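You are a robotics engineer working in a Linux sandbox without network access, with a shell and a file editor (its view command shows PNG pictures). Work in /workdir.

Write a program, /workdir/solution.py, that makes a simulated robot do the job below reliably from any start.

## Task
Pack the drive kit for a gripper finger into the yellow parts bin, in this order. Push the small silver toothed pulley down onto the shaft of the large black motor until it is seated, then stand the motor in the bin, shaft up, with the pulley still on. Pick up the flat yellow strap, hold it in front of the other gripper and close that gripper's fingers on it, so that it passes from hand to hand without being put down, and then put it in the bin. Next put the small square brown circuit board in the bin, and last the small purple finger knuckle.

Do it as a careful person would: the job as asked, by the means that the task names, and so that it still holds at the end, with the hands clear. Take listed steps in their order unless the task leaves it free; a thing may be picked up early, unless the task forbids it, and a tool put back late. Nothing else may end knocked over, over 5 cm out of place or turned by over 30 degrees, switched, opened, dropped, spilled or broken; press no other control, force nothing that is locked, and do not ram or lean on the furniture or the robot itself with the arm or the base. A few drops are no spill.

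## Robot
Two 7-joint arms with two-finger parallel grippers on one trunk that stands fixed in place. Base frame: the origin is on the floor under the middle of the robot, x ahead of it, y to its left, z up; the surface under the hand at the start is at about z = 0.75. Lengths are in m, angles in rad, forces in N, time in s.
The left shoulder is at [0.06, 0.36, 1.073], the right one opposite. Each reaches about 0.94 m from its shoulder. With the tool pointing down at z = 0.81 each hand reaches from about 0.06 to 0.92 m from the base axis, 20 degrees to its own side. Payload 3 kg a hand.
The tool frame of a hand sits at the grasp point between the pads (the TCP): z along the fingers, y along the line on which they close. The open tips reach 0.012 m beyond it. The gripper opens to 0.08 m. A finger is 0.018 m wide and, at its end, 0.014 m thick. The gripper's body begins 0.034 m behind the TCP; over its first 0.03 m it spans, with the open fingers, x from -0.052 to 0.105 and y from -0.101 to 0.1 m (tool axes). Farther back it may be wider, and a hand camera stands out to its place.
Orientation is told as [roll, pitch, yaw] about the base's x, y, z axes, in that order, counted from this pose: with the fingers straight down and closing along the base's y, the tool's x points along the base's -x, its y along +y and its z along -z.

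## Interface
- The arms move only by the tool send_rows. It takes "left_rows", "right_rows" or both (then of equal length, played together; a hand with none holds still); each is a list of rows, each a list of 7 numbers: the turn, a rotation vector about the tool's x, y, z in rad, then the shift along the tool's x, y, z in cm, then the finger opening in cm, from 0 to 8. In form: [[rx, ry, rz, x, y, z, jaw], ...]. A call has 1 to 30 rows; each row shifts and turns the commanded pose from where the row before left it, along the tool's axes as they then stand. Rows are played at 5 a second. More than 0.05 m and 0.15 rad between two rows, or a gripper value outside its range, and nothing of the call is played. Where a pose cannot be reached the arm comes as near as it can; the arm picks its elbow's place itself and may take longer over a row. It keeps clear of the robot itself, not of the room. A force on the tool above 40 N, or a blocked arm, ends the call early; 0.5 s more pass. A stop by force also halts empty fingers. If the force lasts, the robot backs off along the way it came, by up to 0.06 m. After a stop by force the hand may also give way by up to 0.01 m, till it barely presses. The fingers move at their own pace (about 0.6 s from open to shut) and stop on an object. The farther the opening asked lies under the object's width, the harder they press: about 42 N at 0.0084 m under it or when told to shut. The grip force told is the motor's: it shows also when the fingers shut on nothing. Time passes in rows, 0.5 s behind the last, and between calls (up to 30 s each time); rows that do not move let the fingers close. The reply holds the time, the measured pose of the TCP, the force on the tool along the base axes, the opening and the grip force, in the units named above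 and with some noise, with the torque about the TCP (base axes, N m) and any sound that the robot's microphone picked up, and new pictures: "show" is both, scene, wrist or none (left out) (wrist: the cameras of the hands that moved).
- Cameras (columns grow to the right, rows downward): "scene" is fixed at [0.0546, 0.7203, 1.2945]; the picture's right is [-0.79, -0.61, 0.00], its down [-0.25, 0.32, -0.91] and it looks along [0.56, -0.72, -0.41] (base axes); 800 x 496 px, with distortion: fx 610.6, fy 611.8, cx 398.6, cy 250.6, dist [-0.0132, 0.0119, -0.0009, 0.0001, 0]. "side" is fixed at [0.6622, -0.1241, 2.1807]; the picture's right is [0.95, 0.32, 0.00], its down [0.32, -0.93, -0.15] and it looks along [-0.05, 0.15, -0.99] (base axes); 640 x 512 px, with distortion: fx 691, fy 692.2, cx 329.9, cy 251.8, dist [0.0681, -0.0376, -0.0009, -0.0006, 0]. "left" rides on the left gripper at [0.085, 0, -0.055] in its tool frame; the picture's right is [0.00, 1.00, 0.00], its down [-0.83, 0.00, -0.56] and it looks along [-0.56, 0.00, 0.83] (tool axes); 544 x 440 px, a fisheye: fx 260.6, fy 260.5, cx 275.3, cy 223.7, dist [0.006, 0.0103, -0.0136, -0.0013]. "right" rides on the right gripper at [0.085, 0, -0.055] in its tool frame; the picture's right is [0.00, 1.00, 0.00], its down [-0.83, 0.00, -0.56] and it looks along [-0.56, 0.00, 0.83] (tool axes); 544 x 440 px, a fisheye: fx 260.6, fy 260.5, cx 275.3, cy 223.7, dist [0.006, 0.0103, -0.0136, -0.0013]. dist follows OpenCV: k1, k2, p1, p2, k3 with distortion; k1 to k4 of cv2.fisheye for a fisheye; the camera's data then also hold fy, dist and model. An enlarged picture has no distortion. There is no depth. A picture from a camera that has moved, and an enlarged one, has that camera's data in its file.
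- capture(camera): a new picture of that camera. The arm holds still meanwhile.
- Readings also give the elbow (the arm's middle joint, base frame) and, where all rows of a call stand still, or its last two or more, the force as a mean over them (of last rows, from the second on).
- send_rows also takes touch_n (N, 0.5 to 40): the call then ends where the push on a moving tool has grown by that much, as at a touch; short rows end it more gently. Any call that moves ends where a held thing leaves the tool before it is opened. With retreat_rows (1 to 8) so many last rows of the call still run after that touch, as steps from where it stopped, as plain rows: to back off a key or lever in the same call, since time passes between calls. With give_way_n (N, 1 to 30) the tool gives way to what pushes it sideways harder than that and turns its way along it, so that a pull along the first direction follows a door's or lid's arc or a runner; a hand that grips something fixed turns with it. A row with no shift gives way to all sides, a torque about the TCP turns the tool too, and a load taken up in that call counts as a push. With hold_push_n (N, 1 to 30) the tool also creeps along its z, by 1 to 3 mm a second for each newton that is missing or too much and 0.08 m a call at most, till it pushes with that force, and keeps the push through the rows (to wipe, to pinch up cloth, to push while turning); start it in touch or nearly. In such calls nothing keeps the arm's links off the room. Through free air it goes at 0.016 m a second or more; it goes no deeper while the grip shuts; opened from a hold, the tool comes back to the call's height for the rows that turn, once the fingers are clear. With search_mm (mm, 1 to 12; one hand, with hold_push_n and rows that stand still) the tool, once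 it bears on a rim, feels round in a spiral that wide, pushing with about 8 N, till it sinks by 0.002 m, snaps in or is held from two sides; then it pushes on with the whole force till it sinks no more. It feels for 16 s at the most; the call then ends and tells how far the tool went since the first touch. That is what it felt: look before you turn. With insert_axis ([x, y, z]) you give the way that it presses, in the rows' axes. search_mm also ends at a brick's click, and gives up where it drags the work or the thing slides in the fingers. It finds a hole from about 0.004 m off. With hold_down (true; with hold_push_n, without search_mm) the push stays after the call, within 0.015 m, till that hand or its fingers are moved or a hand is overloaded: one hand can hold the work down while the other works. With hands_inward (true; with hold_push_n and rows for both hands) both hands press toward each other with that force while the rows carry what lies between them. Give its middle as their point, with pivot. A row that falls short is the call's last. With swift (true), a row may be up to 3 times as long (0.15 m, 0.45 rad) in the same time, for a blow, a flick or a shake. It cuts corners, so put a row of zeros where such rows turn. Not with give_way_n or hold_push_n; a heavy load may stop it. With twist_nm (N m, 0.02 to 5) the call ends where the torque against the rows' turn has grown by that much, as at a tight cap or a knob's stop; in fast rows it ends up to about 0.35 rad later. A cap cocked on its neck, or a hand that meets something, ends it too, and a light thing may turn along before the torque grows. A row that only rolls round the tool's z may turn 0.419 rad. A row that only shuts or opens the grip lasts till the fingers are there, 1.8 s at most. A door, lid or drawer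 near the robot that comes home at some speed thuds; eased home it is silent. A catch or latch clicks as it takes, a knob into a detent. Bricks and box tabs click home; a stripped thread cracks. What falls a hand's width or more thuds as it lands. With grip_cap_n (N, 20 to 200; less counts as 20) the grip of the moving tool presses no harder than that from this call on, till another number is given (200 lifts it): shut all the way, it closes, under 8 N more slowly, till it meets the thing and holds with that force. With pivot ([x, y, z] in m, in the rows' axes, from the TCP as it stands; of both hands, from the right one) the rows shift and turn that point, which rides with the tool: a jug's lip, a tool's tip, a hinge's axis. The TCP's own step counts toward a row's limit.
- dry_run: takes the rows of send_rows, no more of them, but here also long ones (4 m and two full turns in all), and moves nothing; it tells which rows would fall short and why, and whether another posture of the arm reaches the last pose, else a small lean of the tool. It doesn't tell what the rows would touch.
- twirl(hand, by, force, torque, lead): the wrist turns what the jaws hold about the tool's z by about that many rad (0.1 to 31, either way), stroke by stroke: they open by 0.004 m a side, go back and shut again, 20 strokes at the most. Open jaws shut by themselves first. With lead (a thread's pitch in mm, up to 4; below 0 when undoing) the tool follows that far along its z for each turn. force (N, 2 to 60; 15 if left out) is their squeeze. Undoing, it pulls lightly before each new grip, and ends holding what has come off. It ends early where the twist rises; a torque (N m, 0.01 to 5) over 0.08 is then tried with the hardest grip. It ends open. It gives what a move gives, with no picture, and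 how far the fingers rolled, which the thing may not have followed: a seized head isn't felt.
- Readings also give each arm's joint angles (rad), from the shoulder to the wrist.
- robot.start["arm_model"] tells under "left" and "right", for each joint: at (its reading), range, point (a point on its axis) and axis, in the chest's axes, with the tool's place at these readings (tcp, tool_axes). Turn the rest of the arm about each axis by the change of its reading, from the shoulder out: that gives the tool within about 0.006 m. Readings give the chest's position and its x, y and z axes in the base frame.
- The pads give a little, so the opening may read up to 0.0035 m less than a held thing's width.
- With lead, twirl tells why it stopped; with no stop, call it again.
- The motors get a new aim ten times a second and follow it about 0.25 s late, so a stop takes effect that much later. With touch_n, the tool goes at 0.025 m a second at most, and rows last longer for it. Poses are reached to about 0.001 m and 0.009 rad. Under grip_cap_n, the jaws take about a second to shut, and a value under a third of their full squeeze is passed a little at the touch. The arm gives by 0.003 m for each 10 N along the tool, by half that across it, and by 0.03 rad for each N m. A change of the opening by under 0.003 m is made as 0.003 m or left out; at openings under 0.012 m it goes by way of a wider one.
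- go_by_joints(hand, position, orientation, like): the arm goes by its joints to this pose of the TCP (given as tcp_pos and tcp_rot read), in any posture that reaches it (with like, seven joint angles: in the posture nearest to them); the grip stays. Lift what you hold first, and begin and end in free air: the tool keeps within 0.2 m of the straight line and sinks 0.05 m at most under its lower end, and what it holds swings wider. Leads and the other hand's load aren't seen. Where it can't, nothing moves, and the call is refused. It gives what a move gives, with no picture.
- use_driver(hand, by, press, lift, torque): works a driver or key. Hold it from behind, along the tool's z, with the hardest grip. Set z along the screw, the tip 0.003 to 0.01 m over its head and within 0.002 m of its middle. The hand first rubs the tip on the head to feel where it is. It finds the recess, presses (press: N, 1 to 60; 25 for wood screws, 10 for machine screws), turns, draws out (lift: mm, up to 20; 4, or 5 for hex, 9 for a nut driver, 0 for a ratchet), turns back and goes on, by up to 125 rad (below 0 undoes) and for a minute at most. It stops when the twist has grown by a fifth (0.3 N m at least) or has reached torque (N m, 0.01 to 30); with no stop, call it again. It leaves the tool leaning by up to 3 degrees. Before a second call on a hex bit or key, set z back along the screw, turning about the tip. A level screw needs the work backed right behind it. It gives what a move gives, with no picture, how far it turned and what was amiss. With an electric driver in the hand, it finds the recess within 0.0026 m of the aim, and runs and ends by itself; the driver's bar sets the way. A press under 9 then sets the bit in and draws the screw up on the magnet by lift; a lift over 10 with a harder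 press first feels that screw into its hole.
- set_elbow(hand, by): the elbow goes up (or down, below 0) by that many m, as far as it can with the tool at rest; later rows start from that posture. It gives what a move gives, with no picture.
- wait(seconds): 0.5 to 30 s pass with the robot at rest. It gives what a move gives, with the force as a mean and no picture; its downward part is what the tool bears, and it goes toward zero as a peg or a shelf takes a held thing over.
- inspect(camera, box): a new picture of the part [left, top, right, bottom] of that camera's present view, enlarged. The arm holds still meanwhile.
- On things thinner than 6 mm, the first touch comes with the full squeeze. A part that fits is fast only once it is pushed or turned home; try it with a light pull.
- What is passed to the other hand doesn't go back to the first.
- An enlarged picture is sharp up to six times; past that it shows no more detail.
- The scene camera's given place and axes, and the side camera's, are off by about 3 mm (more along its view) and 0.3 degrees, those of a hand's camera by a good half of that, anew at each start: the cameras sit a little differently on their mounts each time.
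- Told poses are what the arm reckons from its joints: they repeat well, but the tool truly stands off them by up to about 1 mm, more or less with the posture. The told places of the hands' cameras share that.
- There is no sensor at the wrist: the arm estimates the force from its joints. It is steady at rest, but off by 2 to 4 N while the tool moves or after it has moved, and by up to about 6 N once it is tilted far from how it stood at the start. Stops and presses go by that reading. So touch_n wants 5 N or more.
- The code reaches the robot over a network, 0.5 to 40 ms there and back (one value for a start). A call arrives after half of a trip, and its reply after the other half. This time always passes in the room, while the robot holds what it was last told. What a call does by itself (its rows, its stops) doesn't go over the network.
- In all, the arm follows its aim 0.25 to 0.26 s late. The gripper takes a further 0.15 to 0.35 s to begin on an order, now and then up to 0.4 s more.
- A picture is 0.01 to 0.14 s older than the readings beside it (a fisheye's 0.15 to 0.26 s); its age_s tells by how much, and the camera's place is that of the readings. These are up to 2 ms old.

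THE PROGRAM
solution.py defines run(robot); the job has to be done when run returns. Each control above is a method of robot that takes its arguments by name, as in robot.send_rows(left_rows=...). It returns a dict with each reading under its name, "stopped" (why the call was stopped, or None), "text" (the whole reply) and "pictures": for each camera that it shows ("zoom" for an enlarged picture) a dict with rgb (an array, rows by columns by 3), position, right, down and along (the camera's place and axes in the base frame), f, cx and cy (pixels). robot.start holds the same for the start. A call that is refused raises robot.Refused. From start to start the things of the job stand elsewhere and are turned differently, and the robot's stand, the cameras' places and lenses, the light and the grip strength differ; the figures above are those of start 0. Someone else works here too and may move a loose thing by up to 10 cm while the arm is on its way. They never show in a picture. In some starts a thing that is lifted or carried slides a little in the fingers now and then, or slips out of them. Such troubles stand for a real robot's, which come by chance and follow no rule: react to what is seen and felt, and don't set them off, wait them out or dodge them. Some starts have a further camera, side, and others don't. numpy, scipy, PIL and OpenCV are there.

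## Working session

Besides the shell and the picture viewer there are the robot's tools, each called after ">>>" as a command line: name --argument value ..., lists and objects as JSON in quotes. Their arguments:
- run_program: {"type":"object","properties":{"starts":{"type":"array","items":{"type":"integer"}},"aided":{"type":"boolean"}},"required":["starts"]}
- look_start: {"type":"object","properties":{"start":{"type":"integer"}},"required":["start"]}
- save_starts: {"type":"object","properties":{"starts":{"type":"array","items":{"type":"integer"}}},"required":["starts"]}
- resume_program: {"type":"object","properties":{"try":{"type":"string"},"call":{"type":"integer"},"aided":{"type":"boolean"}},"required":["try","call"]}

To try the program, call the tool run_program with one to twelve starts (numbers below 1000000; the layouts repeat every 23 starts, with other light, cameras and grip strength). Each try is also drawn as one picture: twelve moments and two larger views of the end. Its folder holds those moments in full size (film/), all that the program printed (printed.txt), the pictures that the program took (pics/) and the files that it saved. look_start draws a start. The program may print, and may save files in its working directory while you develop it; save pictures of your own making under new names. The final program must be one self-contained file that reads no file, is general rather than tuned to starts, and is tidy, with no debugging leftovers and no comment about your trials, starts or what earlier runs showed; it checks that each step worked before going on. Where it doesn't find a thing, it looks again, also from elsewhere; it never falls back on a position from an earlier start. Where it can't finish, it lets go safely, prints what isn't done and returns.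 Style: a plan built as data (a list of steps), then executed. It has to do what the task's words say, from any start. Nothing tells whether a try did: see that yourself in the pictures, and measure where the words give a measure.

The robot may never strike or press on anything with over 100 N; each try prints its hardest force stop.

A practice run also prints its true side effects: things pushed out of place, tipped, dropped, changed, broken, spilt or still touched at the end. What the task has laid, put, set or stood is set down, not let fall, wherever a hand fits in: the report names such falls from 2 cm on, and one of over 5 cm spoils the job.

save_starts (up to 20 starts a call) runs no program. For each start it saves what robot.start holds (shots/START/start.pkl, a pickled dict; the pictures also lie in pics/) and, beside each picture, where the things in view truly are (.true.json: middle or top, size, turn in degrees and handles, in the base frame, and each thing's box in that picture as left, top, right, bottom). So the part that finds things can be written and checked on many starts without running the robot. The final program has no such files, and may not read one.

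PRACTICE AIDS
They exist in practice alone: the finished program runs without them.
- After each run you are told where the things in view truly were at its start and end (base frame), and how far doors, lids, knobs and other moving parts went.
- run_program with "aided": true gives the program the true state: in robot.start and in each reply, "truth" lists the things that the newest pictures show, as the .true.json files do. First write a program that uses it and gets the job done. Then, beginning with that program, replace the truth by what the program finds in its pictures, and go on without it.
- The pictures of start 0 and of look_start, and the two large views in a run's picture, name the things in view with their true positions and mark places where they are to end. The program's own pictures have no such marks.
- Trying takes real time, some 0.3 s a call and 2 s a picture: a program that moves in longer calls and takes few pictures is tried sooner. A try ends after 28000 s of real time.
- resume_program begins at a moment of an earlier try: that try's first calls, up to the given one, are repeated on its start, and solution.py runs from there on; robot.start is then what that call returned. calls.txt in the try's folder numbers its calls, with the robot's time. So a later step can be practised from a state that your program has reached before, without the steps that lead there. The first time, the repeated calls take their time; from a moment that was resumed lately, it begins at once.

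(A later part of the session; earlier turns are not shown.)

```bash
cd /workdir && cat src/a_base.py src/b_view.py
```

```text
"""Pack the drive kit for a gripper finger into the yellow parts bin.

The hand cameras first survey the bench, which gives a map of the obstacles and
the places of the parts. The steps of PLAN then run one after another. Each
looks again just before it acts, checks its result and is repeated if need be.

Frames are 4 x 4 matrices. A thing's own frame lies in the middle of its foot,
with z up and x along its length. Units are m, rad and N.
"""
import copy
import itertools

import cv2
import numpy as np
from scipy import ndimage, optimize
from scipy.spatial.transform import Rotation

PLAN = [
    ("survey the bench", "survey", ()),
    ("seat the pulley on the motor's shaft", "seat_pulley", ()),
    ("stand the motor in the bin", "pack", ("motor",)),
    ("pass the strap from hand to hand", "hand_over", ("strap",)),
    ("put the strap in the bin", "pack", ("strap",)),
    ("put the circuit board in the bin", "pack", ("board",)),
    ("put the knuckle in the bin", "pack", ("knuckle",)),
]
ATTEMPTS = 6

TABLE = 0.75
SIZE = {
    "bin": (0.147, 0.232, 0.125),
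    "motor": (0.057, 0.057, 0.051),
    "pulley": (0.0177, 0.0177, 0.016),
    "strap": (0.094, 0.018, 0.004),
    "board": (0.034, 0.040, 0.004),
    "knuckle": (0.032, 0.014, 0.012),
}
BIN_FLOOR = 0.004
BIN_FRONT = 0.072      # height of the low wall, at the bin's -y end
BOSS_RADIUS = 0.01325  # the bright disc round the motor's shaft
BOSS_TOP = 0.0525
SHAFT_TOP = 0.069

# The room that each thing takes, as boxes (low corner, high corner).
BOXES = {name: [((-x / 2, -y / 2, 0), (x / 2, y / 2, z))] for name, (x, y, z) in SIZE.items()}
BOXES["motor"].append(((-0.009, -0.009, 0), (0.009, 0.009, SHAFT_TOP)))
BOXES["bin"] = [
    ((-0.075, -0.117, 0), (-0.070, 0.117, 0.125)),
    ((0.070, -0.117, 0), (0.075, 0.117, 0.125)),
    ((-0.075, 0.112, 0), (0.075, 0.117, 0.125)),
    ((-0.075, 0.102, 0.108), (0.075, 0.117, 0.125)),
    ((-0.075, -0.117, 0), (0.075, -0.111, BIN_FRONT)),
    ((-0.075, -0.117, 0), (-0.061, -0.111, 0.125)),
    ((0.061, -0.117, 0), (0.075, -0.111, 0.125)),
]

FINGERTIP = 0.012  # how far the tips reach beyond the TCP
OPEN = 0.08
HOVER = 0.10       # height over a grasp from which the hand looks and descends
ROOMY = 0.025      # clearance wanted in free travel
TIGHT = 0.005      # least clearance accepted close to things

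# Survey poses (x, |y|, z, yaw, pitch; in degrees), mirrored for the two hands.
SURVEY = [(0.36, 0.20, 1.28, 0, 0), (0.45, 0.60, 1.28, 0, 0), (0.64, 0.42, 1.28, 45, 0), (0.78, 0.40, 1.28, 170, 20),
          (0.76, 0.17, 1.28, 180, 20), (0.66, 0.18, 1.26, 100, 0), (0.50, 0.20, 1.30, 90, 0), (0.56, 0.17, 1.22, 0, 0)]
PARK = (0.34, 0.46, 1.12)


class Trouble(Exception):
    """A step did not go as it should and has to be taken up again."""


# ---------------------------------------------------------------- geometry

FINGERS_DOWN = np.diag([-1.0, 1.0, -1.0, 1.0])


def frame(x=0.0, y=0.0, z=0.0, yaw=0.0, pitch=0.0, roll=0.0):
    result = np.eye(4)
    result[:3, :3] = Rotation.from_euler("xyz", (roll, pitch, yaw)).as_matrix()
    result[:3, 3] = x, y, z
    return result


def tool(*place, **turn):
    """A tool frame. At yaw 0 its camera is on the -x side; pitch raises the camera."""
    return frame(*place, **turn) @ FINGERS_DOWN


def raised(pose, height):
    return frame(z=height) @ pose


def inverse(pose):
    return np.linalg.inv(pose)


def carry(pose, points):
    """Points given in a frame, as they lie in that frame's parent."""
    return np.asarray(points) @ pose[:3, :3].T + pose[:3, 3]


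def yaw_of(pose):
    return np.arctan2(pose[1, 0], pose[0, 0])


def grid(*axes):
    return np.stack(np.meshgrid(*axes, indexing="ij"), -1)


def prism(outline, y_range, spacing=0.008):
    """Points on the surface of a quadrilateral in (x, z) that is drawn out along y."""
    a, b, c, d = np.array(outline, float)
    lengths = np.linalg.norm([b - a, c - d], axis=1).max(), np.linalg.norm(d - a), np.ptp(y_range)
    share = grid(*[np.linspace(0, 1, int(np.ceil(n / spacing)) + 1) for n in lengths]).reshape(-1, 3)
    u, v, w = share[((share == 0) | (share == 1)).any(1)].T[..., None]
    xz = (1 - v) * (a + u * (b - a)) + v * (d + u * (c - d))
    return np.column_stack([xz[:, 0], y_range[0] + w * (y_range[1] - y_range[0]), xz[:, 1]])


def block(low, high):
    return prism([(low[0], low[2]), (high[0], low[2]), (high[0], high[2]), (low[0], high[2])], (low[1], high[1]))


def box_distance(points, low, high):
    outside = np.maximum(np.subtract(low, points), np.subtract(points, high))
    return np.linalg.norm(np.maximum(outside, 0), axis=-1)


SURFACE = {name: np.vstack([block(*box) for box in boxes]) for name, boxes in BOXES.items()}

GRIPPER = np.vstack([
    prism([(-0.020, -0.034), (0.020, -0.034), (0.032, -0.100), (-0.032, -0.100)], (-0.104, 0.104)),  # body
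    block((-0.054, -0.018, -0.095), (-0.025, 0.018, -0.047)),                                        # its box
    prism([(0.099, -0.048), (0.114, -0.070), (0.092, -0.085), (0.076, -0.063)], (-0.014, 0.014)),    # camera
    prism([(0.028, -0.093), (0.088, -0.068), (0.088, -0.079), (0.028, -0.104)], (-0.005, 0.005)),    # its stalk
    block((-0.014, -0.104, -0.127), (0.014, 0.104, -0.100)),                                         # connector
    block((-0.044, -0.092, -0.155), (0.044, 0.092, -0.108)),                                         # flange
    block((-0.042, -0.042, -0.260), (0.042, 0.042, -0.160)),                                         # last joint
])


def hand_points(opening, load=None):
    """The surface of a hand in its tool frame, with the load (name, frame) that it holds."""
    finger = np.vstack([block((-0.009, 0, -0.010), (0.009, 0.014, FINGERTIP)),
                        block((-0.0105, 0, -0.034), (0.0105, 0.026, -0.015))]) + (0, opening / 2, 0)
    held = [carry(load[1], SURFACE[load[0]])] if load else []
    return np.vstack([GRIPPER, finger, finger * (1, -1, 1), *held])


# ---------------------------------------------------------------- the arms

class Arm:
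    """One arm: its last readings, what it holds, and a model of its joints."""

    def __init__(self, name, start):
        model = start["arm_model"][name]
        chest = np.eye(4)
        chest[:3, :3], chest[:3, 3] = np.transpose(start["chest axes"]), start["chest position"]
        self.name = name
        self.side = 1 if name == "left" else -1
        self.zero, self.range = np.array(model["at"]), np.array(model["range"])
        self.points = carry(chest, model["point"])
        self.axes = np.array(model["axis"]) @ chest[:3, :3].T
        self.axes /= np.linalg.norm(self.axes, axis=1, keepdims=True)
        self.note(start)
        self.zero_pose = self.pose
        self.jaw = OPEN
        self.load = None
        self.tint, self.mount = None, np.zeros(3)

    def note(self, reply):
        """Take over the readings that a reply holds for this arm."""
        if f"{self.name}_tcp_pos" in reply:
            self.pose = tool(*reply[f"{self.name}_tcp_pos"], *reply[f"{self.name}_tcp_rot"][::-1])
            self.joints = np.array(reply[f"{self.name}_joint angles"])
            self.width = reply[f"{self.name}_grip_width"]
            self.force = np.array(reply[f"{self.name}_force"])

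    def surface(self):
        return hand_points(max(self.jaw, self.width), self.load)

    def azimuth(self, position):
        return np.arctan2(position[..., 1] - self.points[0, 1], position[..., 0] - self.points[0, 0])

    def coordinates(self, poses):
        """Poses as (x, y, z, tilt about x, tilt about y, spin), the spin within the wrist's range."""
        turn = (poses @ FINGERS_DOWN)[..., :3, :3]
        axis = np.cross((0, 0, 1), turn[..., 2])
        angle = np.arccos(np.clip(turn[..., 2, 2], -1, 1))
        tilt = axis / np.sinc(angle / np.pi)[..., None]
        rest = Rotation.from_rotvec(-tilt).as_matrix() @ turn
        middle = self.azimuth(poses[..., :3, 3]) + self.side * self.range[6].mean()
        spin = middle + (np.arctan2(rest[..., 1, 0], rest[..., 0, 0]) - middle + np.pi) % (2 * np.pi) - np.pi
        return np.concatenate([poses[..., :3, 3], tilt[..., :2], spin[..., None]], -1)

    def path(self, stops, stride=0.035):
        """The poses, a row apart, that lead through these coordinates, resting a row at each."""
        steps, last = [], self.coordinates(self.pose)
        for stop in stops:
            way = stop - last
            count = max(np.linalg.norm(way[:3]) / stride, (np.linalg.norm(way[3:5]) + abs(way[5])) / 0.12)
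            if count > 0.01:
                steps += [*np.linspace(last, stop, int(np.ceil(count)) + 1)[1:], stop]
            last = stop
        steps = np.array(steps or [last])
        poses = np.tile(np.eye(4), (len(steps), 1, 1))
        tilt = Rotation.from_rotvec(np.pad(steps[:, 3:5], ((0, 0), (0, 1))))
        poses[:, :3, :3] = (tilt * Rotation.from_rotvec(np.outer(steps[:, 5], (0, 0, 1)))).as_matrix()
        poses[:, :3, 3] = steps[:, :3]
        return poses @ FINGERS_DOWN

    def forward(self, joints):
        """For rows of joint angles: a point on each joint's axis, the axes, and the tool frame."""
        motion = np.tile(np.eye(4), (len(joints), 1, 1))
        points, axes = [], []
        for point, axis, angle in zip(self.points, self.axes, (joints - self.zero).T):
            points.append(motion[:, :3, :3] @ point + motion[:, :3, 3])
            axes.append(motion[:, :3, :3] @ axis)
            cross = np.cross(np.eye(3), axis)
            step = np.tile(np.eye(4), (len(joints), 1, 1))
            step[:, :3, :3] += np.sin(angle)[:, None, None] * cross + (1 - np.cos(angle))[:, None, None] * cross @ cross
            step[:, :3, 3] = point - step[:, :3, :3] @ point
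            motion = motion @ step
        return np.stack(points, 1), np.stack(axes, 1), motion @ self.zero_pose

    def solve(self, joints, goals, rounds):
        """Move rows of joint angles toward their goals; also tells which have arrived."""
        for remaining in range(rounds, -1, -1):
            points, axes, poses = self.forward(joints)
            turn = Rotation.from_matrix(goals[:, :3, :3] @ poses[:, :3, :3].transpose(0, 2, 1)).as_rotvec()
            error = np.hstack([goals[:, :3, 3] - poses[:, :3, 3], 0.3 * turn])
            if not remaining:
                return joints, np.linalg.norm(error, axis=1) < 0.002
            effect = np.concatenate([np.cross(axes, poses[:, None, :3, 3] - points), 0.3 * axes], 2)
            step = (effect @ np.linalg.solve(effect.transpose(0, 2, 1) @ effect + 1e-4 * np.eye(6), error[..., None]))[..., 0]
            step /= np.maximum(1, np.abs(step).max(1, keepdims=True) / 0.4)
            joints = np.clip(joints + step, self.range[:, 0] + 0.05, self.range[:, 1] - 0.05)

    def postures(self, goals):
        """Elbow-up joint angles for these poses, and their strain: 0 if easy, infinite if out of reach."""
        goals = np.array(goals)
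        place = self.coordinates(goals)
        joints = np.tile((0, 0.3, 0, 1.9, 0, 0.9, 0.0), (len(goals), 1))
        joints[:, 0] = -self.side * self.azimuth(place)
        joints[:, 6] = joints[:, 0] + self.side * place[:, 5]
        joints, arrived = self.solve(joints, goals, 12)
        slack = np.minimum(joints - self.range[:, 0], self.range[:, 1] - joints).min(1)
        strain = np.maximum(0, 1 - slack / 0.5) + np.maximum(0, 1.1 - joints[:, 3]) * 2
        return joints, np.where(arrived & (slack > 0.12) & (joints[:, 3] > 0.6), strain, np.inf)

    def track(self, path):
        """The joint angles along a path from where the arm is, or None if it cannot follow."""
        joints, result = self.joints[None], []
        for pose in path:
            joints, arrived = self.solve(joints, pose[None], 3)
            if not arrived[0]:
                return None
            result.append(joints[0])
        return np.array(result)

    def forearm(self, joints):
        """Middles of balls, 0.06 m in radius, that cover the forearm and the wrist."""
        points, axes, _ = self.forward(joints)
        elbow, wrist, across = points[:, 3], points[:, 5], axes[:, 5]
        line = [wrist + share * (elbow - wrist) for share in (0, 0.15, 0.3, 0.5, 0.7)]
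        return np.stack(line + [p + s * 0.035 * across for p in line[:3] for s in (-1, 1)], 1)


# ---------------------------------------------------------------- pictures

FINGER_ROW = 285  # in a hand camera's whole picture, the fingers hide what is below this row


def ramp(value, zero, one):
    return np.clip((value - zero) / (one - zero), 0, 1)


class View:
    """A hand camera's picture, whole or enlarged, with its colours taken relative to the bench's."""

    def __init__(self, picture, tint=None, correction=(0, 0, 0)):
        self.position = np.add(picture["position"], correction)
        self.axes = np.array([picture["right"], picture["down"], picture["along"]])
        self.f = picture["f"]
        self.scale = np.array([picture["f"], picture.get("fy", picture["f"])])
        self.centre = np.array([picture["cx"], picture["cy"]])
        self.fisheye = picture["dist"] if picture.get("model") == "fisheye" else None
        self.size = np.array(picture["rgb"].shape[1::-1])
        self.limit = self.size - 1 if self.fisheye is None else np.array([self.size[0] - 1, FINGER_ROW])
        red, green, blue = np.log(cv2.GaussianBlur(picture["rgb"].astype(np.float32), (0, 0), 0.7) + 4).transpose(2, 0, 1)
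        if tint is None:
            pixels = self.project(grid(np.arange(0.45, 0.85, 0.01), np.arange(-0.4, 0.4, 0.01), [TABLE]))
            u, v = pixels[self.shows(pixels)].astype(int).T
            tint = np.median((red - green)[v, u]), np.median((blue - green)[v, u])
        self.tint = tint
        self.known = {}
        self.red, self.blue = red - green - tint[0], blue - green - tint[1]
        bench = (abs(self.red) < 0.05) & (abs(self.blue) < 0.12)
        self.light = green - np.median(green[bench] if bench.mean() > 0.05 else green)

    def project(self, points):
        x, y, z = np.moveaxis((points - self.position) @ self.axes.T, -1, 0)
        if self.fisheye is None:
            spread = 1 / np.maximum(z, 1e-4)
        else:
            radius = np.maximum(np.hypot(x, y), 1e-9)
            angle = np.arctan2(radius, z)
            spread = np.polyval([*self.fisheye[::-1], 1], np.minimum(angle, 1.3) ** 2) * angle / radius
        return self.centre + self.scale * np.stack([x * spread, y * spread], -1)

    def shows(self, pixels):
        """Whether these pixels lie in the picture, clear of the fingers."""
        return ((pixels >= 0) & (pixels <= self.limit)).all(-1)

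    def read(self, image, points):
        """The values of an image of this view where it shows these points; 0 outside it."""
        return sample(image, self.project(points))

    def looks(self, kind):
        """How much each pixel has this kind of look, from 0 to 1 (but for "bright" and "dark")."""
            self.known[kind] = LOOKS[kind](self.red, self.blue, self.light).astype(np.float32)
        return self.known[kind]


LOOKS = {
    "bench": lambda red, blue, light: ramp(abs(red), 0.11, 0.05) * ramp(abs(blue), 0.32, 0.18) * ramp(light, -0.9, -0.6),
    "shaded bench": lambda red, blue, light: ramp(abs(red), 0.15, 0.07) * ramp(abs(blue), 0.45, 0.25) * ramp(light, -1.3, -0.9),
    "yellow": lambda red, blue, light: ramp(blue, -0.15, -0.5) * ramp(abs(red), 0.25, 0.15) * ramp(light, -1.7, -1.2),
    "brown": lambda red, blue, light: ramp(red, 0.035, 0.095) * ramp(blue, 0.25, 0.1) * ramp(blue, -0.6, -0.4),
    "purple": lambda red, blue, light: ramp(blue, 0.1, 0.45) * ramp(red + 0.2 * blue, -0.1, 0.0),
    "grey": lambda red, blue, light: ramp(red, -0.05, -0.19) * ramp(blue, -0.05, 0.1),
    "silver": lambda red, blue, light: ramp(red, -0.05, -0.19) * ramp(blue, -0.05, 0.1) * ramp(light, -1.0, -0.6),
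    "bright": lambda red, blue, light: light / 0.6,
    "dark": lambda red, blue, light: -light / 0.6,
}


def sample(image, pixels):
    """An image's values at these pixels; 0 outside it."""
    return ndimage.map_coordinates(image, np.moveaxis(pixels[..., ::-1], -1, 0), order=1)


def bench_extent(views):
    """The near and far corners (x, y) of the bench's top."""
    spots = grid(np.arange(0.1, 1.4, 0.01), np.arange(-1.2, 1.2, 0.01), [TABLE])[:, :, 0]
    votes = sum(view.read(view.looks("bench"), spots) for view in views) > len(views) / 4
    labels, _ = ndimage.label(ndimage.binary_opening(votes, np.ones((5, 5))))
    top = spots[labels == np.bincount(labels[labels > 0]).argmax()][:, :2]
    return top.min(0) + 0.01, top.max(0) - 0.01


# ---------------------------------------------------------------- finding things

def circle(radius, z, x=0.0):
    angles = np.arange(32) * np.pi / 16
    return np.column_stack([x + radius * np.cos(angles), radius * np.sin(angles), np.full(32, z)])


def corners(name):
    x, y, z = SIZE[name]
    return grid((-x / 2, x / 2), (-y / 2, y / 2), (0, z)).reshape(-1, 3)


MOTOR_PLATE = np.array([(sx * a, sy * b, SIZE["motor"][2]) for sx in (-1, 1) for sy in (-1, 1)
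                        for a, b in ((0.0277, 0.0195), (0.0195, 0.0277))])

# The outlines by which a thing is measured: points whose hull shows in a picture, and the look inside it.
OUTLINES = {
    "bin": [(corners("bin"), "yellow")],
    "motor": [(MOTOR_PLATE, "grey"), (circle(BOSS_RADIUS, BOSS_TOP), "bright")],
    "pulley": [(circle(0.0086, SIZE["pulley"][2]), "silver"), (circle(0.0041, SIZE["pulley"][2]), "dark")],
    "strap": [(corners("strap"), "yellow")],
    "board": [(corners("board"), "brown")],
    "knuckle": [(np.vstack([circle(0.007, z, x) for x in (-0.009, 0.009) for z in (0, 0.012)]), "purple")],
}
SYMMETRY = {"bin": 2, "motor": 4, "pulley": 36, "strap": 2, "board": 2, "knuckle": 2}


def spot(name, views, low, high, floor=TABLE):
    """Candidates for a thing between two corners (x, y), best first, as (score, frame).

    The views are laid over each other as seen from straight above, at the height of the thing's
    top; a candidate is where its shape has its colour within and bare bench round about.
    """
    points, kind = OUTLINES[name][0]
    cell = 0.004 if name == "bin" else 0.002
    height = BIN_FRONT - 0.01 if name == "bin" else points[:, 2].max()
    spots = grid(np.arange(low[0], high[0], cell), np.arange(low[1], high[1], cell), [floor + height])[:, :, 0]
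    pixels = [view.project(spots) for view in views]
    count = np.maximum(sum(view.shows(px) for view, px in zip(views, pixels)), min(3, len(views)))
    own, around = [(sum(sample(view.looks(look), px) * view.shows(px) for view, px in zip(views, pixels)) / count)
                   .astype(np.float32) for look in (kind, "shaded bench")]
    if name == "bin":
        own = ramp(own, 0.65, 0.9)  # its tall walls overlap only where it truly stands
    half = int(np.linalg.norm(points[:, :2], axis=1).max() / cell) + 9
    yaws = np.arange(0, 2 * np.pi / SYMMETRY[name] - 1e-6, np.pi / 18)
    scores = []
    for yaw in yaws:
        shape = np.zeros((2 * half + 1, 2 * half + 1), np.uint8)
        hull = cv2.convexHull((carry(frame(yaw=yaw), points)[:, 1::-1] / cell + half).round().astype(np.int32))
        outside = ndimage.distance_transform_edt(cv2.fillConvexPoly(shape, hull, 1) == 0)
        ring = (outside > 2) & (outside < 7)
        inner, ring_own, ring_bare = [cv2.filter2D(image, -1, mask / np.float32(mask.sum()), borderType=cv2.BORDER_CONSTANT)
                                      for image, mask in ((own, shape), (own, ring), (around, ring))]
        scores.append((inner - ring_own) * (0.3 + 0.7 * ring_bare))
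    best = np.max(scores, 0)
    peaks = np.argwhere((best == ndimage.maximum_filter(best, half)) & (best > 0.08))
    found = [(best[i, j], frame(*spots[i, j, :2], floor, yaws[np.argmax(np.array(scores)[:, i, j])])) for i, j in peaks]
    return sorted(found, key=lambda candidate: -candidate[0])[:4]


def contrast(view, points, kind, band):
    """How clearly a view shows the hull of these points as an edge, judged over a band that wide.

    The inside should have this kind of look; without a kind, any change of colour counts.
    """
    hull = cv2.convexHull(view.project(points).astype(np.float32))[:, 0].astype(float)
    sides = np.roll(hull, -1, 0) - hull
    lengths = np.linalg.norm(sides, axis=1) + 1e-9
    along = (np.arange(96) + 0.5) / 96 * lengths.sum()
    side = np.searchsorted(np.cumsum(lengths), along)
    direction = sides[side] / lengths[side, None]
    edge = hull[side] + direction * (along - (np.cumsum(lengths) - lengths)[side])[:, None]
    reach = max(1.5, band * view.f / np.linalg.norm(points.mean(0) - view.position))
    outward = direction[:, ::-1] * (1, -1) * reach * np.array([0.2, 0.6, 1.0])[:, None, None]
    images = [view.looks(kind)] if kind else [view.light, view.red, view.blue]
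    steps = np.array([(sample(image, edge - outward) - sample(image, edge + outward)).mean(0) for image in images])
    step = steps[0] if kind else np.tanh(np.linalg.norm(steps.T * (2, 4, 3), axis=1))
    shown = view.shows(edge - outward[-1]) & view.shows(edge + outward[-1])
    return np.clip(step, -1, 1) * shown, shown


def match(name, views, pose, band):
    """How well the views show the thing's outlines at this pose, from 0 to 1."""
    parts = [contrast(view, carry(pose, points), kind, band) for view in views for points, kind in OUTLINES[name]]
    steps, shown = np.sum(parts, (0, 2))
    return steps / max(shown, 48 * len(OUTLINES[name]))


def climb(score, bands):
    """The three lengths that make score(lengths, band) highest, from coarse to fine. Gives (score, lengths)."""
    best = np.zeros(3)
    for band in bands:
        result = optimize.minimize(lambda lengths: -score(lengths, band), best, method="Nelder-Mead",
                                   options={"initial_simplex": best + band * np.vstack([np.zeros(3), np.eye(3)]),
                                            "xatol": band / 20, "fatol": 1e-3})
        best = result.x
    return -result.fun, best


def refine(name, views, placed, bands):
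    """Adjust the three numbers of placed(a, b, angle) till the outlines fit. Gives (match, frame)."""
    unit = np.array([1, 1, 2 / max(SIZE[name][:2])])
    fit, best = climb(lambda lengths, band: match(name, views, placed(*lengths * unit), band), bands)
    return fit, placed(*best * unit)


def refine_standing(name, views, guess, **options):
    return refine(name, views, lambda x, y, yaw: guess @ frame(x, y, yaw=yaw), **options)


# The outline that a finger's dark pad shows to the hand's camera, with the jaws wide open.
PAD = np.array([(6.6, 40, 11.4), (6.6, 50.4, 11.1), (6.6, 50.9, -2.9), (-10.8, 49.6, -4.1), (-10.8, 41.4, -3.5),
                (-6.6, 40.6, -6.2), (-6.6, 40.2, 11.2)]) / 1000


def mount_error(view, pose):
    """How far a camera truly sits from its told place, in the tool's axes, judged by the open fingers."""
    view = copy.copy(view)
    view.limit = view.size - 1
    return climb(lambda error, band: sum(contrast(view, carry(pose, pad - error), "dark", band)[0].mean()
                                         for pad in (PAD, PAD * (1, -1, 1))), (0.003, 0.001))[1]


def face_bin(views, pose):
    """Turn a bin's frame so that -y is its open end, where the views see past the low wall."""
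    gap = grid(np.linspace(-0.045, 0.045, 7), [-0.114], np.linspace(BIN_FRONT + 0.02, 0.115, 3)).reshape(-1, 3)

    def openness(candidate):
        pixels = [view.project(carry(candidate, gap)) for view in views]
        return sum((view.shows(px) * (1 - sample(view.looks("yellow"), px))).sum() for view, px in zip(views, pixels))

    return max(pose, pose @ frame(yaw=np.pi), key=openness)
```

```bash
cd /workdir && cat src/c_room.py
```

```text
# ---------------------------------------------------------------- the room

class Room:
    """Where the known things are, and how far it is to everything else on the bench."""

    CELL = 0.008
    CORNER = np.array([0.25, -0.85, TABLE + CELL / 2])
    CELLS = (100, 205, 58)

    def __init__(self):
        self.things = {}
        self.gap = np.ones(self.CELLS, np.float32)

    def map_obstacles(self, views):
        """Carve away all space through which bare bench is seen; what remains is in the way."""
        points = (np.indices(self.CELLS).reshape(3, -1).T * self.CELL + self.CORNER).astype(np.float32)
        rim = TABLE + SIZE["bin"][2] + self.CELL
        for view in views:
            bench = view.looks("bench") > 0.5
            depth = np.where(points[:, 2] > rim,
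                             view.read(ndimage.distance_transform_edt(bench | (view.looks("yellow") > 0.5)), points),
                             view.read(ndimage.distance_transform_edt(bench), points))
            reach = 0.5 * self.CELL * view.f / np.linalg.norm(points - view.position, axis=1)
            points = points[depth <= np.maximum(reach, 1.5)]

        for name, pose in self.things.items():
            x, y, _ = SIZE[name]
            top = SIZE[name][2] + min(x, y, 0.04)
            distance = box_distance(carry(inverse(pose), points), (-x / 2, -y / 2, 0), (x / 2, y / 2, top))
            points = points[distance > (0.018 if name in ("bin", "motor") else 0.008)]

        # What is left is real if it hides bench from several views, and stands on it or hides it from many.
        near, far = bench_extent(views)
        witnesses = np.zeros(self.CELLS, int)
        cells = tuple(((points - self.CORNER) / self.CELL).round().astype(int).T)
        for view in views:
            offset = points - view.position
            behind = view.position[:2] + offset[:, :2] * (TABLE - view.position[2]) / np.minimum(offset[:, 2:], -1e-3)
            witnesses[cells] += ((behind > near) & (behind < far)).all(1) & view.shows(view.project(points))
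        sure = witnesses >= 7
        sure[:, :, 0] = witnesses[:, :, 0] >= 3
        solid = ndimage.binary_propagation(sure, np.ones((3, 3, 3)), witnesses >= 3)
        self.gap = (ndimage.distance_transform_edt(~solid) - 0.5).astype(np.float32) * self.CELL

    def distance(self, points, ignore=()):
        """How far each of these points is from the nearest obstacle, the table aside."""
        flat = points.reshape(-1, 3)
        result = ndimage.map_coordinates(self.gap, ((flat - self.CORNER) / self.CELL).T, order=1, mode="nearest")
        for name, pose in self.things.items():
            if name not in ignore:
                close = np.linalg.norm(flat - pose[:3, 3], axis=1) < np.linalg.norm(SIZE[name]) + 0.06
                local = carry(inverse(pose), flat[close])
                nearest = np.min([box_distance(local, *box) for box in BOXES[name]], 0)
                result[close] = np.minimum(result[close], nearest)
        return result.reshape(points.shape[:-1])

    def clearance(self, poses, surface, ignore=()):
        """The clearance of a hand's surface at each of these poses."""
        return self.distance(np.array([carry(pose, surface) for pose in poses]), ignore).min(1)

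    def arm_clearance(self, arm, joints):
        return self.distance(arm.forearm(joints)).min(1) - 0.06

    def route(self, arm, goal):
        """A short path to the goal that keeps clear of everything."""
        start, end = arm.coordinates(arm.pose), arm.coordinates(goal)
        surface = arm.surface()[::3]
        detours = [(x, y) for x in (0.42, 0.52, 0.62) for y in np.linspace(start[1], end[1], 3)]
        detours += [(x + dx, y + dy) for x, y in (start[:2], end[:2])
                    for dx, dy in ((-0.12, 0), (-0.09, 0.09), (-0.09, -0.09), (0, 0.12), (0, -0.12))]
        options = [[end]]
        for height in max(start[2], end[2]) + np.array([0, 0.04, 0.08, 0.14, 0.22, 0.30]):
            up, over = np.r_[start[:2], height, start[3:]], np.r_[end[:2], height, end[3:]]
            options.append([up, over, end])
            for spot in detours:
                turn = [np.r_[spot, height, start[3:]], np.r_[spot, height, end[3:]]]
                options.append([up, *turn, over, end])
                options.append([np.r_[spot, start[2:]], *turn, np.r_[spot, end[2:]], end])
        options.sort(key=lambda stops: np.linalg.norm(np.diff([start, *stops], axis=0)[:, :3], axis=1).sum()
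                     + 0.02 * len(stops))
        at_start, at_end = self.clearance([arm.pose, goal], surface)
        best, best_margin = None, -ROOMY + TIGHT
        for stops in options:
            path = arm.path(stops)
            wanted = np.minimum(at_start + 0.1 * np.linalg.norm(path[:, :3, 3] - start[:3], axis=1),
                                at_end + 0.1 * np.linalg.norm(path[:, :3, 3] - end[:3], axis=1)) - 0.004
            wanted = np.clip(wanted, min(TIGHT, at_start, at_end), ROOMY)
            clear = self.clearance(path, surface)
            margin = (clear - wanted).min()
            if margin <= best_margin or clear.min() < min(TIGHT, at_start, at_end) - 0.002:
                continue
            joints = arm.track(path)
            if joints is None:
                continue
            links = self.arm_clearance(arm, joints)
            margin = min(margin, links.min() - min(0.01, links[0] - 0.004, links[-1] - 0.004))
            if margin >= 0:
                return path
            if margin > best_margin:
                best, best_margin = path, margin
        if best is None:
            raise Trouble(f"the {arm.name} hand has no clear way")
        return best

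    def bin_relief(self, cells, margin):
        """Over these spots of the bin's frame, the height of what lies within the margin."""
        relief = np.full(cells.shape[:-1], BIN_FLOOR)
        for name in ("bin", "motor"):
            if name in self.things:
                place = inverse(self.things["bin"]) @ self.things[name]
                local = carry(inverse(place), cells)[..., :2]
                for low, high in BOXES[name]:
                    under = box_distance(local, low[:2], high[:2]) < margin
                    relief[under] = np.maximum(relief[under], place[2, 3] + high[2] + 0.003)
        return relief

    def in_bin(self, pose):
        x, y, _ = np.abs(carry(inverse(self.things["bin"]), pose[:3, 3]))
        return x < SIZE["bin"][0] / 2 and y < SIZE["bin"][1] / 2


# ---------------------------------------------------------------- choosing grasps and places

class Grip:
    """A way to hold a thing: the tool's frame in the thing's, and the width between the pads."""

    def __init__(self, name, yaw, width, height, shift=0.0, pitch=0.0, cost=0.0):
        self.name, self.width = name, width
        self.opening = min(OPEN, width + 0.018)
        self.cost = cost + (1 if name == "motor" else 6) * abs(pitch)
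        height += FINGERTIP * np.cos(pitch) + 0.009 * abs(np.sin(pitch))
        self.pose = frame(yaw=yaw) @ tool(-shift, 0, height, pitch=pitch)
        self.style = (width, height, shift, pitch)

    @property
    def load(self):
        return self.name, inverse(self.pose)


def grips(name):
    """The ways to take a thing off the table. With a shift, the thing juts out away from the camera."""
    length, width, _ = SIZE[name]
    halves, quarters = (0, np.pi), np.arange(4) * np.pi / 2
    pitches = np.radians([0, 12, -12, 24])
    if name == "pulley":
        return [Grip(name, yaw, width, height, pitch=pitch, cost=cost) for yaw in np.arange(24) * np.pi / 12
                for pitch in pitches[:3] for height, cost in ((0.005, 0), (0.008, 0.5))]
    if name == "motor":
        return [Grip(name, yaw, width, 0.035, shift, pitch, cost) for yaw in quarters
                for pitch in np.radians([0, 8, 16, -15]) for shift, cost in ((0, 0), (0.01, 0.5))]
    if name == "strap":
        return [Grip(name, yaw, width, 0, shift, pitch, cost) for yaw in halves for pitch in pitches
                for shift, cost in ((0, 0), (0.018, 0.1), (-0.018, 0.1), (0.034, 0.3), (-0.034, 0.3))]
    if name == "board":
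        return [Grip(name, yaw, (width, length)[turn % 2], 0, shift, pitch, cost) for turn, yaw in enumerate(quarters)
                for pitch in pitches for shift, cost in ((0.007, 0), (0, 0.3))]
    return [Grip(name, yaw, width, 0.003, pitch=pitch) for yaw in halves for pitch in pitches]


def approach_cost(room, arm, poses, surfaces, ignore, hover=HOVER):
    """What it costs to come straight down to each of these poses; infinite where it cannot be done."""
    joints, cost = arm.postures(poses)
    cost = np.maximum(cost, arm.postures([raised(pose, hover) for pose in poses])[1])
    links = room.arm_clearance(arm, joints)
    for i in np.nonzero(np.isfinite(cost))[0]:
        way = [raised(poses[i], height) for height in np.linspace(0, hover, 6)]
        clear = min(room.clearance(way, surfaces[i], ignore).min(), links[i] + 0.01)
        cost[i] += 2 * max(0, 1 - clear / 0.02) ** 2 + 4 * max(0, 1 - clear / TIGHT) if clear > 0.003 else np.inf
    return cost


def grasp_costs(room, arm, choices, pose=None):
    """The cost of each grip on a thing, where it lies or at the pose given."""
    name = choices[0].name
    pose = room.things[name] if pose is None else pose
    cost = approach_cost(room, arm, [pose @ grip.pose for grip in choices],
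                         [hand_points(grip.opening) for grip in choices], (name,))
    return cost + [grip.cost for grip in choices]


def bin_hover(pose):
    """The pose straight above this one from which a hand goes down into the bin."""
    return raised(pose, TABLE + SIZE["bin"][2] + 0.08 - pose[2, 3])


def bin_place(room, arm, load, opening):
    """The best tool pose for letting go in the bin, as (cost, pose), or (inf, None).

    The hand's width only fits along the bin, with the camera hanging outside a side wall. The motor
    is set down upright; for small things the hand leans so as to bring them down to the floor.
    """
    name, held = load
    surface = hand_points(opening)
    surface = surface[surface[:, 2] > -0.135]
    thing = carry(held, SURFACE[name])
    if name == "motor":
        level = inverse(held)
        level[:3, 3] = 0
        leans = [(0.0, frame(yaw=-yaw_of(level @ FINGERS_DOWN)) @ level)]
    else:
        leans = [(abs(pitch) + roll, tool(pitch=pitch, roll=sign * roll)) for pitch in np.radians([0, 6, 12, 18, 24])
                 for roll in np.radians([0, 5, 10]) for sign in ((1, -1) if roll else (1,))]
    spots = grid(np.arange(-0.06, -0.005, 0.003), np.arange(-0.084, 0.085, 0.004), [0.0]).reshape(-1, 3)
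    cells = grid(np.arange(-0.2, 0.2, 0.001), np.arange(-0.22, 0.22, 0.001), [0.0])
    others = [carry(inverse(room.things["bin"]) @ pose, SURFACE[other])[::2, :2]
              for other, pose in room.things.items() if other not in ("bin", name) and room.in_bin(pose)]
    options = []
    for margin, penalty in ((0.009, 0.0), (0.007, 0.3), (0.005, 1.2)):
        relief = room.bin_relief(cells, margin)

        def lowest(points, places):
            index = ((places[:, None, :2] + points[:, :2] - cells[0, 0, 0, :2]) / 0.001).round().astype(int)
            return (relief[index[..., 0], index[..., 1], 0] - points[:, 2]).max(1)

        for side, (lean, turn) in itertools.product((0, np.pi), leans):
            turn = frame(yaw=side) @ turn
            places = carry(frame(yaw=side), spots)
            places = places[places[:, 1] < 0.002]
            body = carry(turn, thing)
            resting = BIN_FLOOR - body[:, 2].min()
            places = places[lowest(body, places) < resting + 0.001]
            if not len(places):
                continue
            falls = np.maximum(lowest(carry(turn, surface), places) - resting, 0)
            for place, fall in zip(places, falls):
                if fall > (0.0005 if name == "motor" else 0.04):
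                    continue
                cost = penalty + 0.5 * lean + 30 * fall + 200 * max(0, fall - 0.016)
                if name == "motor":
                    cost += 10 * (0.06 - abs(place[0]) - place[1])
                low, high = (body + place).min(0)[:2], (body + place).max(0)[:2]
                cost += 0.3 * sum(((other > low) & (other < high)).all(1).any() for other in others)
                options.append((cost, side, room.things["bin"] @ frame(*place[:2], resting + fall) @ turn))
    options.sort(key=lambda option: option[0])
    options = [option for side in (0, np.pi) for option in [o for o in options if o[1] == side][:400]]
    if not options:
        return np.inf, None
    costs = np.array([option[0] for option in options]) + arm.postures([option[2] for option in options])[1]
    whole = hand_points(opening, load)
    for i in np.argsort(costs)[:np.isfinite(costs).sum()][::2][:150]:
        pose = options[i][2]
        extra = approach_cost(room, arm, [pose], [whole], tuple(room.things), bin_hover(pose)[2, 3] - pose[2, 3])[0]
        if np.isfinite(extra):
            return options[i][0] + extra, pose
    return np.inf, None
```

```bash
cd /workdir && cat src/d_job.py
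```

```text
# ---------------------------------------------------------------- the job

def alike(pose, other, distance, angle):
    step = inverse(pose) @ other
    return np.linalg.norm(step[:3, 3]) < distance and Rotation.from_matrix(step[:3, :3]).magnitude() < angle


class Job:
    """The robot, what is known of the bench, and the steps of the plan."""

    def __init__(self, robot):
        self.robot = robot
        self.arms = [Arm(name, robot.start) for name in ("left", "right")]
        self.room = Room()
        self.put_away = set()
        self.receiver = {}

    def other(self, arm):
        return self.arms[arm is self.arms[0]]

    def holder(self, name):
        return next((arm for arm in self.arms if arm.load and arm.load[0] == name), None)

    # ------------------------------------------------------------ moving

    def note(self, reply):
        for arm in self.arms:
            arm.note(reply)
        return reply

    def play(self, paths, **options):
        """Send the arms along paths {arm: poses}. Gives the last reply; raises if a load is lost."""
        count = max(len(path) for path in paths.values())
        rows = {}
        for arm, path in paths.items():
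            poses = np.array([arm.pose, *path, *[path[-1]] * (count - len(path))])
            steps = inverse(poses[:-1]) @ poses[1:]
            rows[f"{arm.name}_rows"] = np.column_stack([Rotation.from_matrix(steps[:, :3, :3]).as_rotvec(),
                                                        100 * steps[:, :3, 3], [100 * arm.jaw] * count]).tolist()
        for first in range(0, count, 30):
            reply = self.note(self.robot.send_rows(**{key: part[first:first + 30] for key, part in rows.items()}, **options))
            if reply["stopped"]:
                break
        for arm in paths:
            if arm.load and arm.width < 0.003:
                name, arm.load = arm.load[0], None
                raise Trouble(f"the {name} slipped out of the {arm.name} hand")
        return reply

    def move(self, arm, *goals, stride=0.02, **options):
        """Go straight through these poses. Tells whether the hand got there without a stop."""
        return not self.play({arm: arm.path([arm.coordinates(goal) for goal in goals], stride)}, **options)["stopped"]

    def travel(self, arm, goal, alone=True):
        """Go to a pose by a clear way, once the other arm is out of the way."""
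        if alone:
            self.park(self.other(arm))
        if not alike(arm.pose, goal, 0.003, 0.02):
            stopped = self.play({arm: self.room.route(arm, goal)})["stopped"]
            if not alike(arm.pose, goal, 0.015, 0.1):
                raise Trouble(f"the {arm.name} hand did not get where it should: {stopped}")

    def park(self, arm):
        goal = tool(PARK[0], arm.side * PARK[1], PARK[2])
        if not alike(arm.pose, goal, 0.03, 0.2):
            self.travel(arm, goal, alone=False)
            easy = arm.postures([goal])[0][0]
            if abs(arm.joints - easy).max() > 0.5:
                self.note(self.robot.go_by_joints(hand=arm.name, position=goal[:3, 3].tolist(),
                                                  orientation=[0, 0, 0], like=easy.tolist()))

    def set_jaw(self, arm, opening):
        if opening != arm.jaw:
            arm.jaw = opening
            self.play({arm: [arm.pose]})

    def let_go(self, arm, opening):
        arm.load = None
        self.set_jaw(arm, opening)

    def shut_on(self, arm, grip):
        """Close the fingers and tell whether they have stopped on something of the right width."""
        self.set_jaw(arm, 0.0)
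        if abs(arm.width + 0.001 - grip.width) > 0.004:
            self.set_jaw(arm, grip.opening)
            return False
        arm.load = grip.load
        return True

    def lower(self, arm, goal):
        """Come straight down to a pose, ready to stop at a touch. Gives the height still missing."""
        above = raised(goal, max(arm.pose[2, 3] - goal[2, 3], 0.012))
        self.move(arm, above)
        if self.move(arm, raised(goal, 0.012), stride=0.005, touch_n=10):
            self.move(arm, goal, stride=0.002, touch_n=7)
        return arm.pose[2, 3] - goal[2, 3]

    def rise(self, arm, height):
        if not self.move(arm, raised(arm.pose, height)):
            raise Trouble(f"the {arm.name} hand was stopped on its way up")

    # ------------------------------------------------------------ looking

    def view(self, arm):
        self.note(self.robot.wait(seconds=0.5))
        return View(self.robot.capture(camera=arm.name)["pictures"][arm.name], arm.tint, arm.pose[:3, :3] @ arm.mount)

    def enlarge(self, arm, whole, points):
        """An enlarged picture of where the whole picture shows these points."""
        pixels = whole.project(points)
        middle = (pixels.min(0) + pixels.max(0)) / 2
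        half = min(max(0.6 * np.ptp(pixels, axis=0).max() + 14, 45), whole.size.min() / 2 - 1)
        middle = np.clip(middle, half, whole.size - half)
        reply = self.robot.inspect(camera=arm.name, box=[int(edge) for edge in (*middle - half, *middle + half)])
        return View(reply["pictures"]["zoom"], whole.tint, arm.pose[:3, :3] @ arm.mount)

    def survey(self):
        """Look the bench over from above with both hands: find the things and map the obstacles."""
        views = {arm: [] for arm in self.arms}
        self.play({arm: arm.path([arm.coordinates(raised(arm.pose, max(0, SURVEY[0][2] - arm.pose[2, 3])))])
                   for arm in self.arms})
        for x, y, z, *turn in SURVEY:
            yaw, pitch = np.radians(turn)
            self.play({arm: arm.path([arm.coordinates(tool(x, arm.side * y, z, -arm.side * yaw, pitch))])
                       for arm in self.arms})
            for arm in self.arms:
                views[arm].append((self.view(arm), arm.pose))
        for arm in self.arms:
            if arm.tint is None:
                arm.tint = np.median([view.tint for view, _ in views[arm]], 0)
                arm.mount = np.median([mount_error(view, pose) for view, pose in views[arm]], 0)
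                for view, pose in views[arm]:
                    view.position += pose[:3, :3] @ arm.mount
        views = [view for arm in self.arms for view, _ in views[arm]]
        self.find_all(views)
        self.room.map_obstacles(views)

    def find_all(self, views):
        """Take the best candidate for every thing that should be on the table."""
        for name in SIZE:
            if self.holder(name) or name in self.put_away:
                continue
            found = []
            for score, guess in spot(name, views, (0.3, -0.6), (0.95, 0.62)):
                fit, pose = refine_standing(name, views, guess, bands=(0.008, 0.003) if name == "bin" else (0.003,))
                found.append((score + fit, face_bin(views, pose) if name == "bin" else pose))
            score, pose = max(found, key=lambda candidate: candidate[0], default=(0, None))
            self.room.things.pop(name, None)
            if score > 0.5:
                self.room.things[name] = pose

    def locate(self, name):
        """Make sure that a thing's place is known, searching the bench again if it is not."""
        if name not in self.room.things:
            self.survey()
        if name not in self.room.things:
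            raise Trouble(f"the {name} is nowhere to be seen")

    def look(self, arm, name):
        """Measure a thing anew from close by; it may have been moved."""
        whole = self.view(arm)
        expected = self.room.things.pop(name)
        if name == "bin":
            fit, pose = refine_standing(name, [whole], expected, bands=(0.004, 0.002))
            self.room.things[name] = expected
            return
        for _, guess in spot(name, [whole], expected[:2, 3] - 0.15, expected[:2, 3] + 0.15, expected[2, 3])[:3]:
            _, guess = refine_standing(name, [whole], guess, bands=(0.003,))
            close = self.enlarge(arm, whole, carry(guess, SURFACE[name]))
            fit, pose = refine_standing(name, [close], guess, bands=(0.002, 0.0007))
            if fit > 0.4:
                self.room.things[name] = pose
                return
        raise Trouble(f"the {name} is not where it was")

    # ------------------------------------------------------------ taking and putting

    def choose_grasp(self, name, arms, onward):
        """The best (arm, grip) for a thing, counting what onward(arm, grip) says of the next move."""
        choices = grips(name)
        options = []
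        for arm in arms:
            hovers = [raised(self.room.things[name] @ grip.pose, HOVER) for grip in choices]
            away = [0.0 if alike(arm.pose, hover, 0.012, 0.15) else 0.4 for hover in hovers]
            options += [(cost, arm, grip) for cost, grip in zip(grasp_costs(self.room, arm, choices) + away, choices)]
        best, known = (np.inf, None, None), {arm: {} for arm in arms}
        for cost, arm, grip in sorted(options, key=lambda option: option[0]):
            if cost + 0.3 >= best[0]:
                break
            if grip.style not in known[arm] and len(known[arm]) < 4:
                known[arm][grip.style] = onward(arm, grip) if onward else 0.0
            total = cost + known[arm].get(grip.style, np.inf)
            if total < best[0]:
                best = total, arm, grip
        return best[1:]

    def take(self, name, arms, onward=None):
        """Pick a thing off the table with one of these arms, and give that arm."""
        self.locate(name)
        looked = None
        for _ in range(6):
            arm, grip = self.choose_grasp(name, arms, onward)
            if arm is None:
                if onward and self.choose_grasp(name, arms, None)[0]:
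                    self.bring_near(name, arms)
                elif name == "pulley":
                    self.bring_near("motor", self.arms)
                else:
                    raise Trouble(f"no hand can get at the {name}")
                looked = None
                continue
            goal = self.room.things[name] @ grip.pose
            if looked is arm and alike(arm.pose, raised(goal, HOVER), 0.025, 0.3):
                break
            self.travel(arm, raised(goal, HOVER))
            self.look(arm, name)
            looked = arm
        else:
            raise Trouble(f"found no way to take the {name}")
        self.set_jaw(arm, grip.opening)
        missing = self.lower(arm, goal)
        if missing > 0.003 or not self.shut_on(arm, grip):
            self.rise(arm, HOVER - missing)
            raise Trouble(f"the fingers missed the {name}")
        arm.load = name, inverse(arm.pose) @ self.room.things.pop(name)
        self.rise(arm, HOVER)
        self.look_at_load(arm)
        return arm

    def bring_near(self, name, arms):
        """Shift a thing to a free spot between the arms, when no hand can both take it and go on with it."""
        spots = [frame(x, y, TABLE, yaw=yaw) for x in (0.50, 0.56, 0.62) for y in np.arange(-0.15, 0.16, 0.05)
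                 for yaw in (0, np.pi / 2)]
        room = self.room.distance(np.array([spot[:3, 3] + (0, 0, 0.01) for spot in spots]), (name,))
        spots = [spots[i] for i in np.argsort(-np.minimum(room, 0.14) + [0.1 * abs(spot[1, 3]) for spot in spots])[:8]]
        if alike(frame(*self.room.things[name][:3, 3]), frame(*spots[0][:3, 3]), 0.03, 1):
            raise Trouble(f"no hand can go on with the {name}")
        arm = self.take(name, arms)
        self.set_down(arm, spots)

    def set_down(self, arm, spots):
        """Put what the hand holds on the table, at the best of these frames."""
        name, held = arm.load
        opening = min(OPEN, arm.width + 0.016)
        spots = [spot @ frame(yaw=yaw) for spot in spots for yaw in (0, np.pi)]
        goals = [spot @ inverse(held) for spot in spots]
        costs = approach_cost(self.room, arm, goals, [hand_points(opening)] * len(goals), ())
        best = np.argmin(costs + 0.05 * np.arange(len(goals)))
        if not np.isfinite(costs[best]):
            raise Trouble(f"found no place to put the {name} down")
        self.travel(arm, raised(goals[best], HOVER))
        self.lower(arm, raised(goals[best], -0.001))
        self.let_go(arm, opening)
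        self.room.things[name] = spots[best]
        self.rise(arm, HOVER)

    # ------------------------------------------------------------ the steps

    def shaft_place(self, arm, load):
        """The best tool pose with the pulley seated on the shaft, as (cost, pose)."""
        seat = self.room.things["motor"] @ frame(z=BOSS_TOP)
        goals = [frame(*seat[:3, 3], yaw=yaw) @ inverse(load[1]) for yaw in np.arange(24) * np.pi / 12]
        costs = approach_cost(self.room, arm, goals, [hand_points(0.034)] * len(goals), ("motor", "pulley"), 0.06)
        costs += [0.3 * Rotation.from_matrix((inverse(arm.pose) @ goal)[:3, :3]).magnitude() for goal in goals]
        return costs.min(), goals[costs.argmin()]

    def seat_pulley(self):
        """Push the pulley down the motor's shaft until it snaps home."""
        self.locate("motor")
        arm = self.holder("pulley") or self.take("pulley", self.arms, lambda arm, grip: self.shaft_place(arm, grip.load)[0])
        looked = False
        for _ in range(5):
            cost, goal = self.shaft_place(arm, arm.load)
            if not np.isfinite(cost):
                raise Trouble("the hand with the pulley cannot get over the motor")
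            if looked and alike(arm.pose, raised(goal, 0.045), 0.015, 0.15):
                break
            self.travel(arm, raised(goal, 0.045))
            self.look(arm, "motor")
            self.look_at_load(arm)
            looked = True
        else:
            raise Trouble("the motor does not stay in its place")
        self.lower(arm, raised(goal, SHAFT_TOP - BOSS_TOP + 0.002))
        reply = self.play({arm: [arm.pose] * 10}, hold_push_n=30, search_mm=5, insert_axis=(-arm.pose[2, :3]).tolist())
        print("push", reply.get("heard"), round(arm.pose[2, 3] - goal[2, 3], 4))
        self.let_go(arm, 0.034)
        self.rise(arm, 0.06)
        self.put_away.add("pulley")
        self.check(arm, "pulley")

    def hand_over(self, name):
        """One hand holds the thing up before the other, which takes it by its free end."""
        takes = [Grip(name, yaw, SIZE[name][1], -0.004, shift=0.036) for yaw in (0, np.pi)]
        onward = lambda arm, grip: bin_place(self.room, self.other(arm), takes[0].load, 0.028)[0]
        giver = self.holder(name) or self.take(name, self.arms, onward)
        taker = self.other(giver)
        underside = frame(z=SIZE[name][2], roll=np.pi)
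        fingers = inverse(giver.load[1])[:3, 3]
        options = []
        for take, spin in itertools.product(takes, np.arange(8) * np.pi / 4):
            held_at = frame(0.48, 0, 1.02, pitch=spin, roll=-giver.side * np.pi / 2)
            offer, accept = held_at @ inverse(giver.load[1]), held_at @ underside @ take.pose
            if abs((underside @ take.pose)[0, 3] - fingers[0]) > 0.028:
                strain = giver.postures([offer])[1][0] + taker.postures([accept])[1][0]
                turn = [abs(arm.coordinates(pose)[5] - arm.coordinates(arm.pose)[5]) for arm, pose in ((giver, offer), (taker, accept))]
                options.append((strain + 0.1 * turn[0] + 0.3 * turn[1], take, offer))
        _, take, offer = min(options, key=lambda option: option[0])
        self.travel(giver, offer)

        def accept():
            return giver.pose @ giver.load[1] @ underside @ take.pose

        self.set_jaw(taker, take.opening)
        self.travel(taker, accept() @ frame(z=-0.09), alone=False)
        self.look_at_load(giver, taker)
        arrived = self.move(taker, accept() @ frame(z=-0.04)) and self.move(taker, accept(), stride=0.005, touch_n=10)
        if not (arrived and self.shut_on(taker, take)):
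            self.move(taker, taker.pose @ frame(z=-0.09))
            raise Trouble(f"the {taker.name} hand missed the {name}")
        self.let_go(giver, take.opening)
        self.receiver[name] = taker
        self.move(giver, giver.pose @ frame(z=-0.08))
        self.park(giver)
        self.park(taker)

    def bin_lookout(self, arm):
        """A pose from which the hand's camera sees all of the bin's floor."""
        poses = [self.room.things["bin"] @ frame(yaw=yaw) @ tool(x, y, z, pitch=pitch) for yaw in (0, np.pi) for y in (0, -0.04, 0.04)
                 for x, z, pitch in ((0.055, 0.19, 0.3), (0.075, 0.20, 0.0), (0.04, 0.20, 0.0))]
        costs = approach_cost(self.room, arm, poses, [arm.surface()] * len(poses), (), 0.0)
        costs += [Rotation.from_matrix((inverse(arm.pose) @ pose)[:3, :3]).magnitude() for pose in poses]
        return poses[np.argmin(costs + 0.1 * (np.arange(len(poses)) % 9))]

    def pack(self, name):
        """Put a thing in the bin and see that it is there."""
        def opening_for(width):
            return min(OPEN, width + 0.012)

        arms = [self.receiver[name]] if name in self.receiver else self.arms
        arm = self.holder(name) or self.take(
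            name, arms, lambda arm, grip: bin_place(self.room, arm, grip.load, opening_for(grip.width))[0])
        opening = opening_for(arm.width)
        looked = False
        for _ in range(5):
            _, goal = bin_place(self.room, arm, arm.load, opening)
            if goal is None:
                raise Trouble(f"the {arm.name} hand cannot bring the {name} into the bin")
            if looked and alike(arm.pose, bin_hover(goal), 0.03, 0.3):
                break
            self.travel(arm, bin_hover(goal))
            self.look(arm, "bin")
            self.look_at_load(arm)
            looked = True
        else:
            raise Trouble("the bin does not stay in its place")
        self.travel(arm, bin_hover(goal))
        press = 0.003 if name == "motor" else 0.0
        missing = self.lower(arm, raised(goal, -press)) - press
        if missing > 0.006:
            self.move(arm, bin_hover(arm.pose))
            raise Trouble(f"the hand met something {100 * missing:.1f} cm above its place in the bin")
        placed = arm.pose @ arm.load[1]
        self.let_go(arm, opening)
        self.room.things[name] = frame(*placed[:2, 3], TABLE + BIN_FLOOR, yaw=yaw_of(placed))
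        self.move(arm, bin_hover(arm.pose))
        self.put_away.add(name)
        self.travel(arm, self.bin_lookout(arm))
        self.check(arm, name)

    def finish(self):
        for arm in self.arms:
            self.park(arm)


def run(robot):
    job = Job(robot)
    for number, (title, step, arguments) in enumerate(PLAN):
        for _ in range(ATTEMPTS):
            try:
                getattr(job, step)(*arguments)
                print("done:", title)
                break
            except (Trouble, robot.Refused) as trouble:
                print(f"{title}: {trouble}")
        else:
            print("NOT done:", "; ".join(title for title, _, _ in PLAN[number:]))
            break
    job.finish()
```

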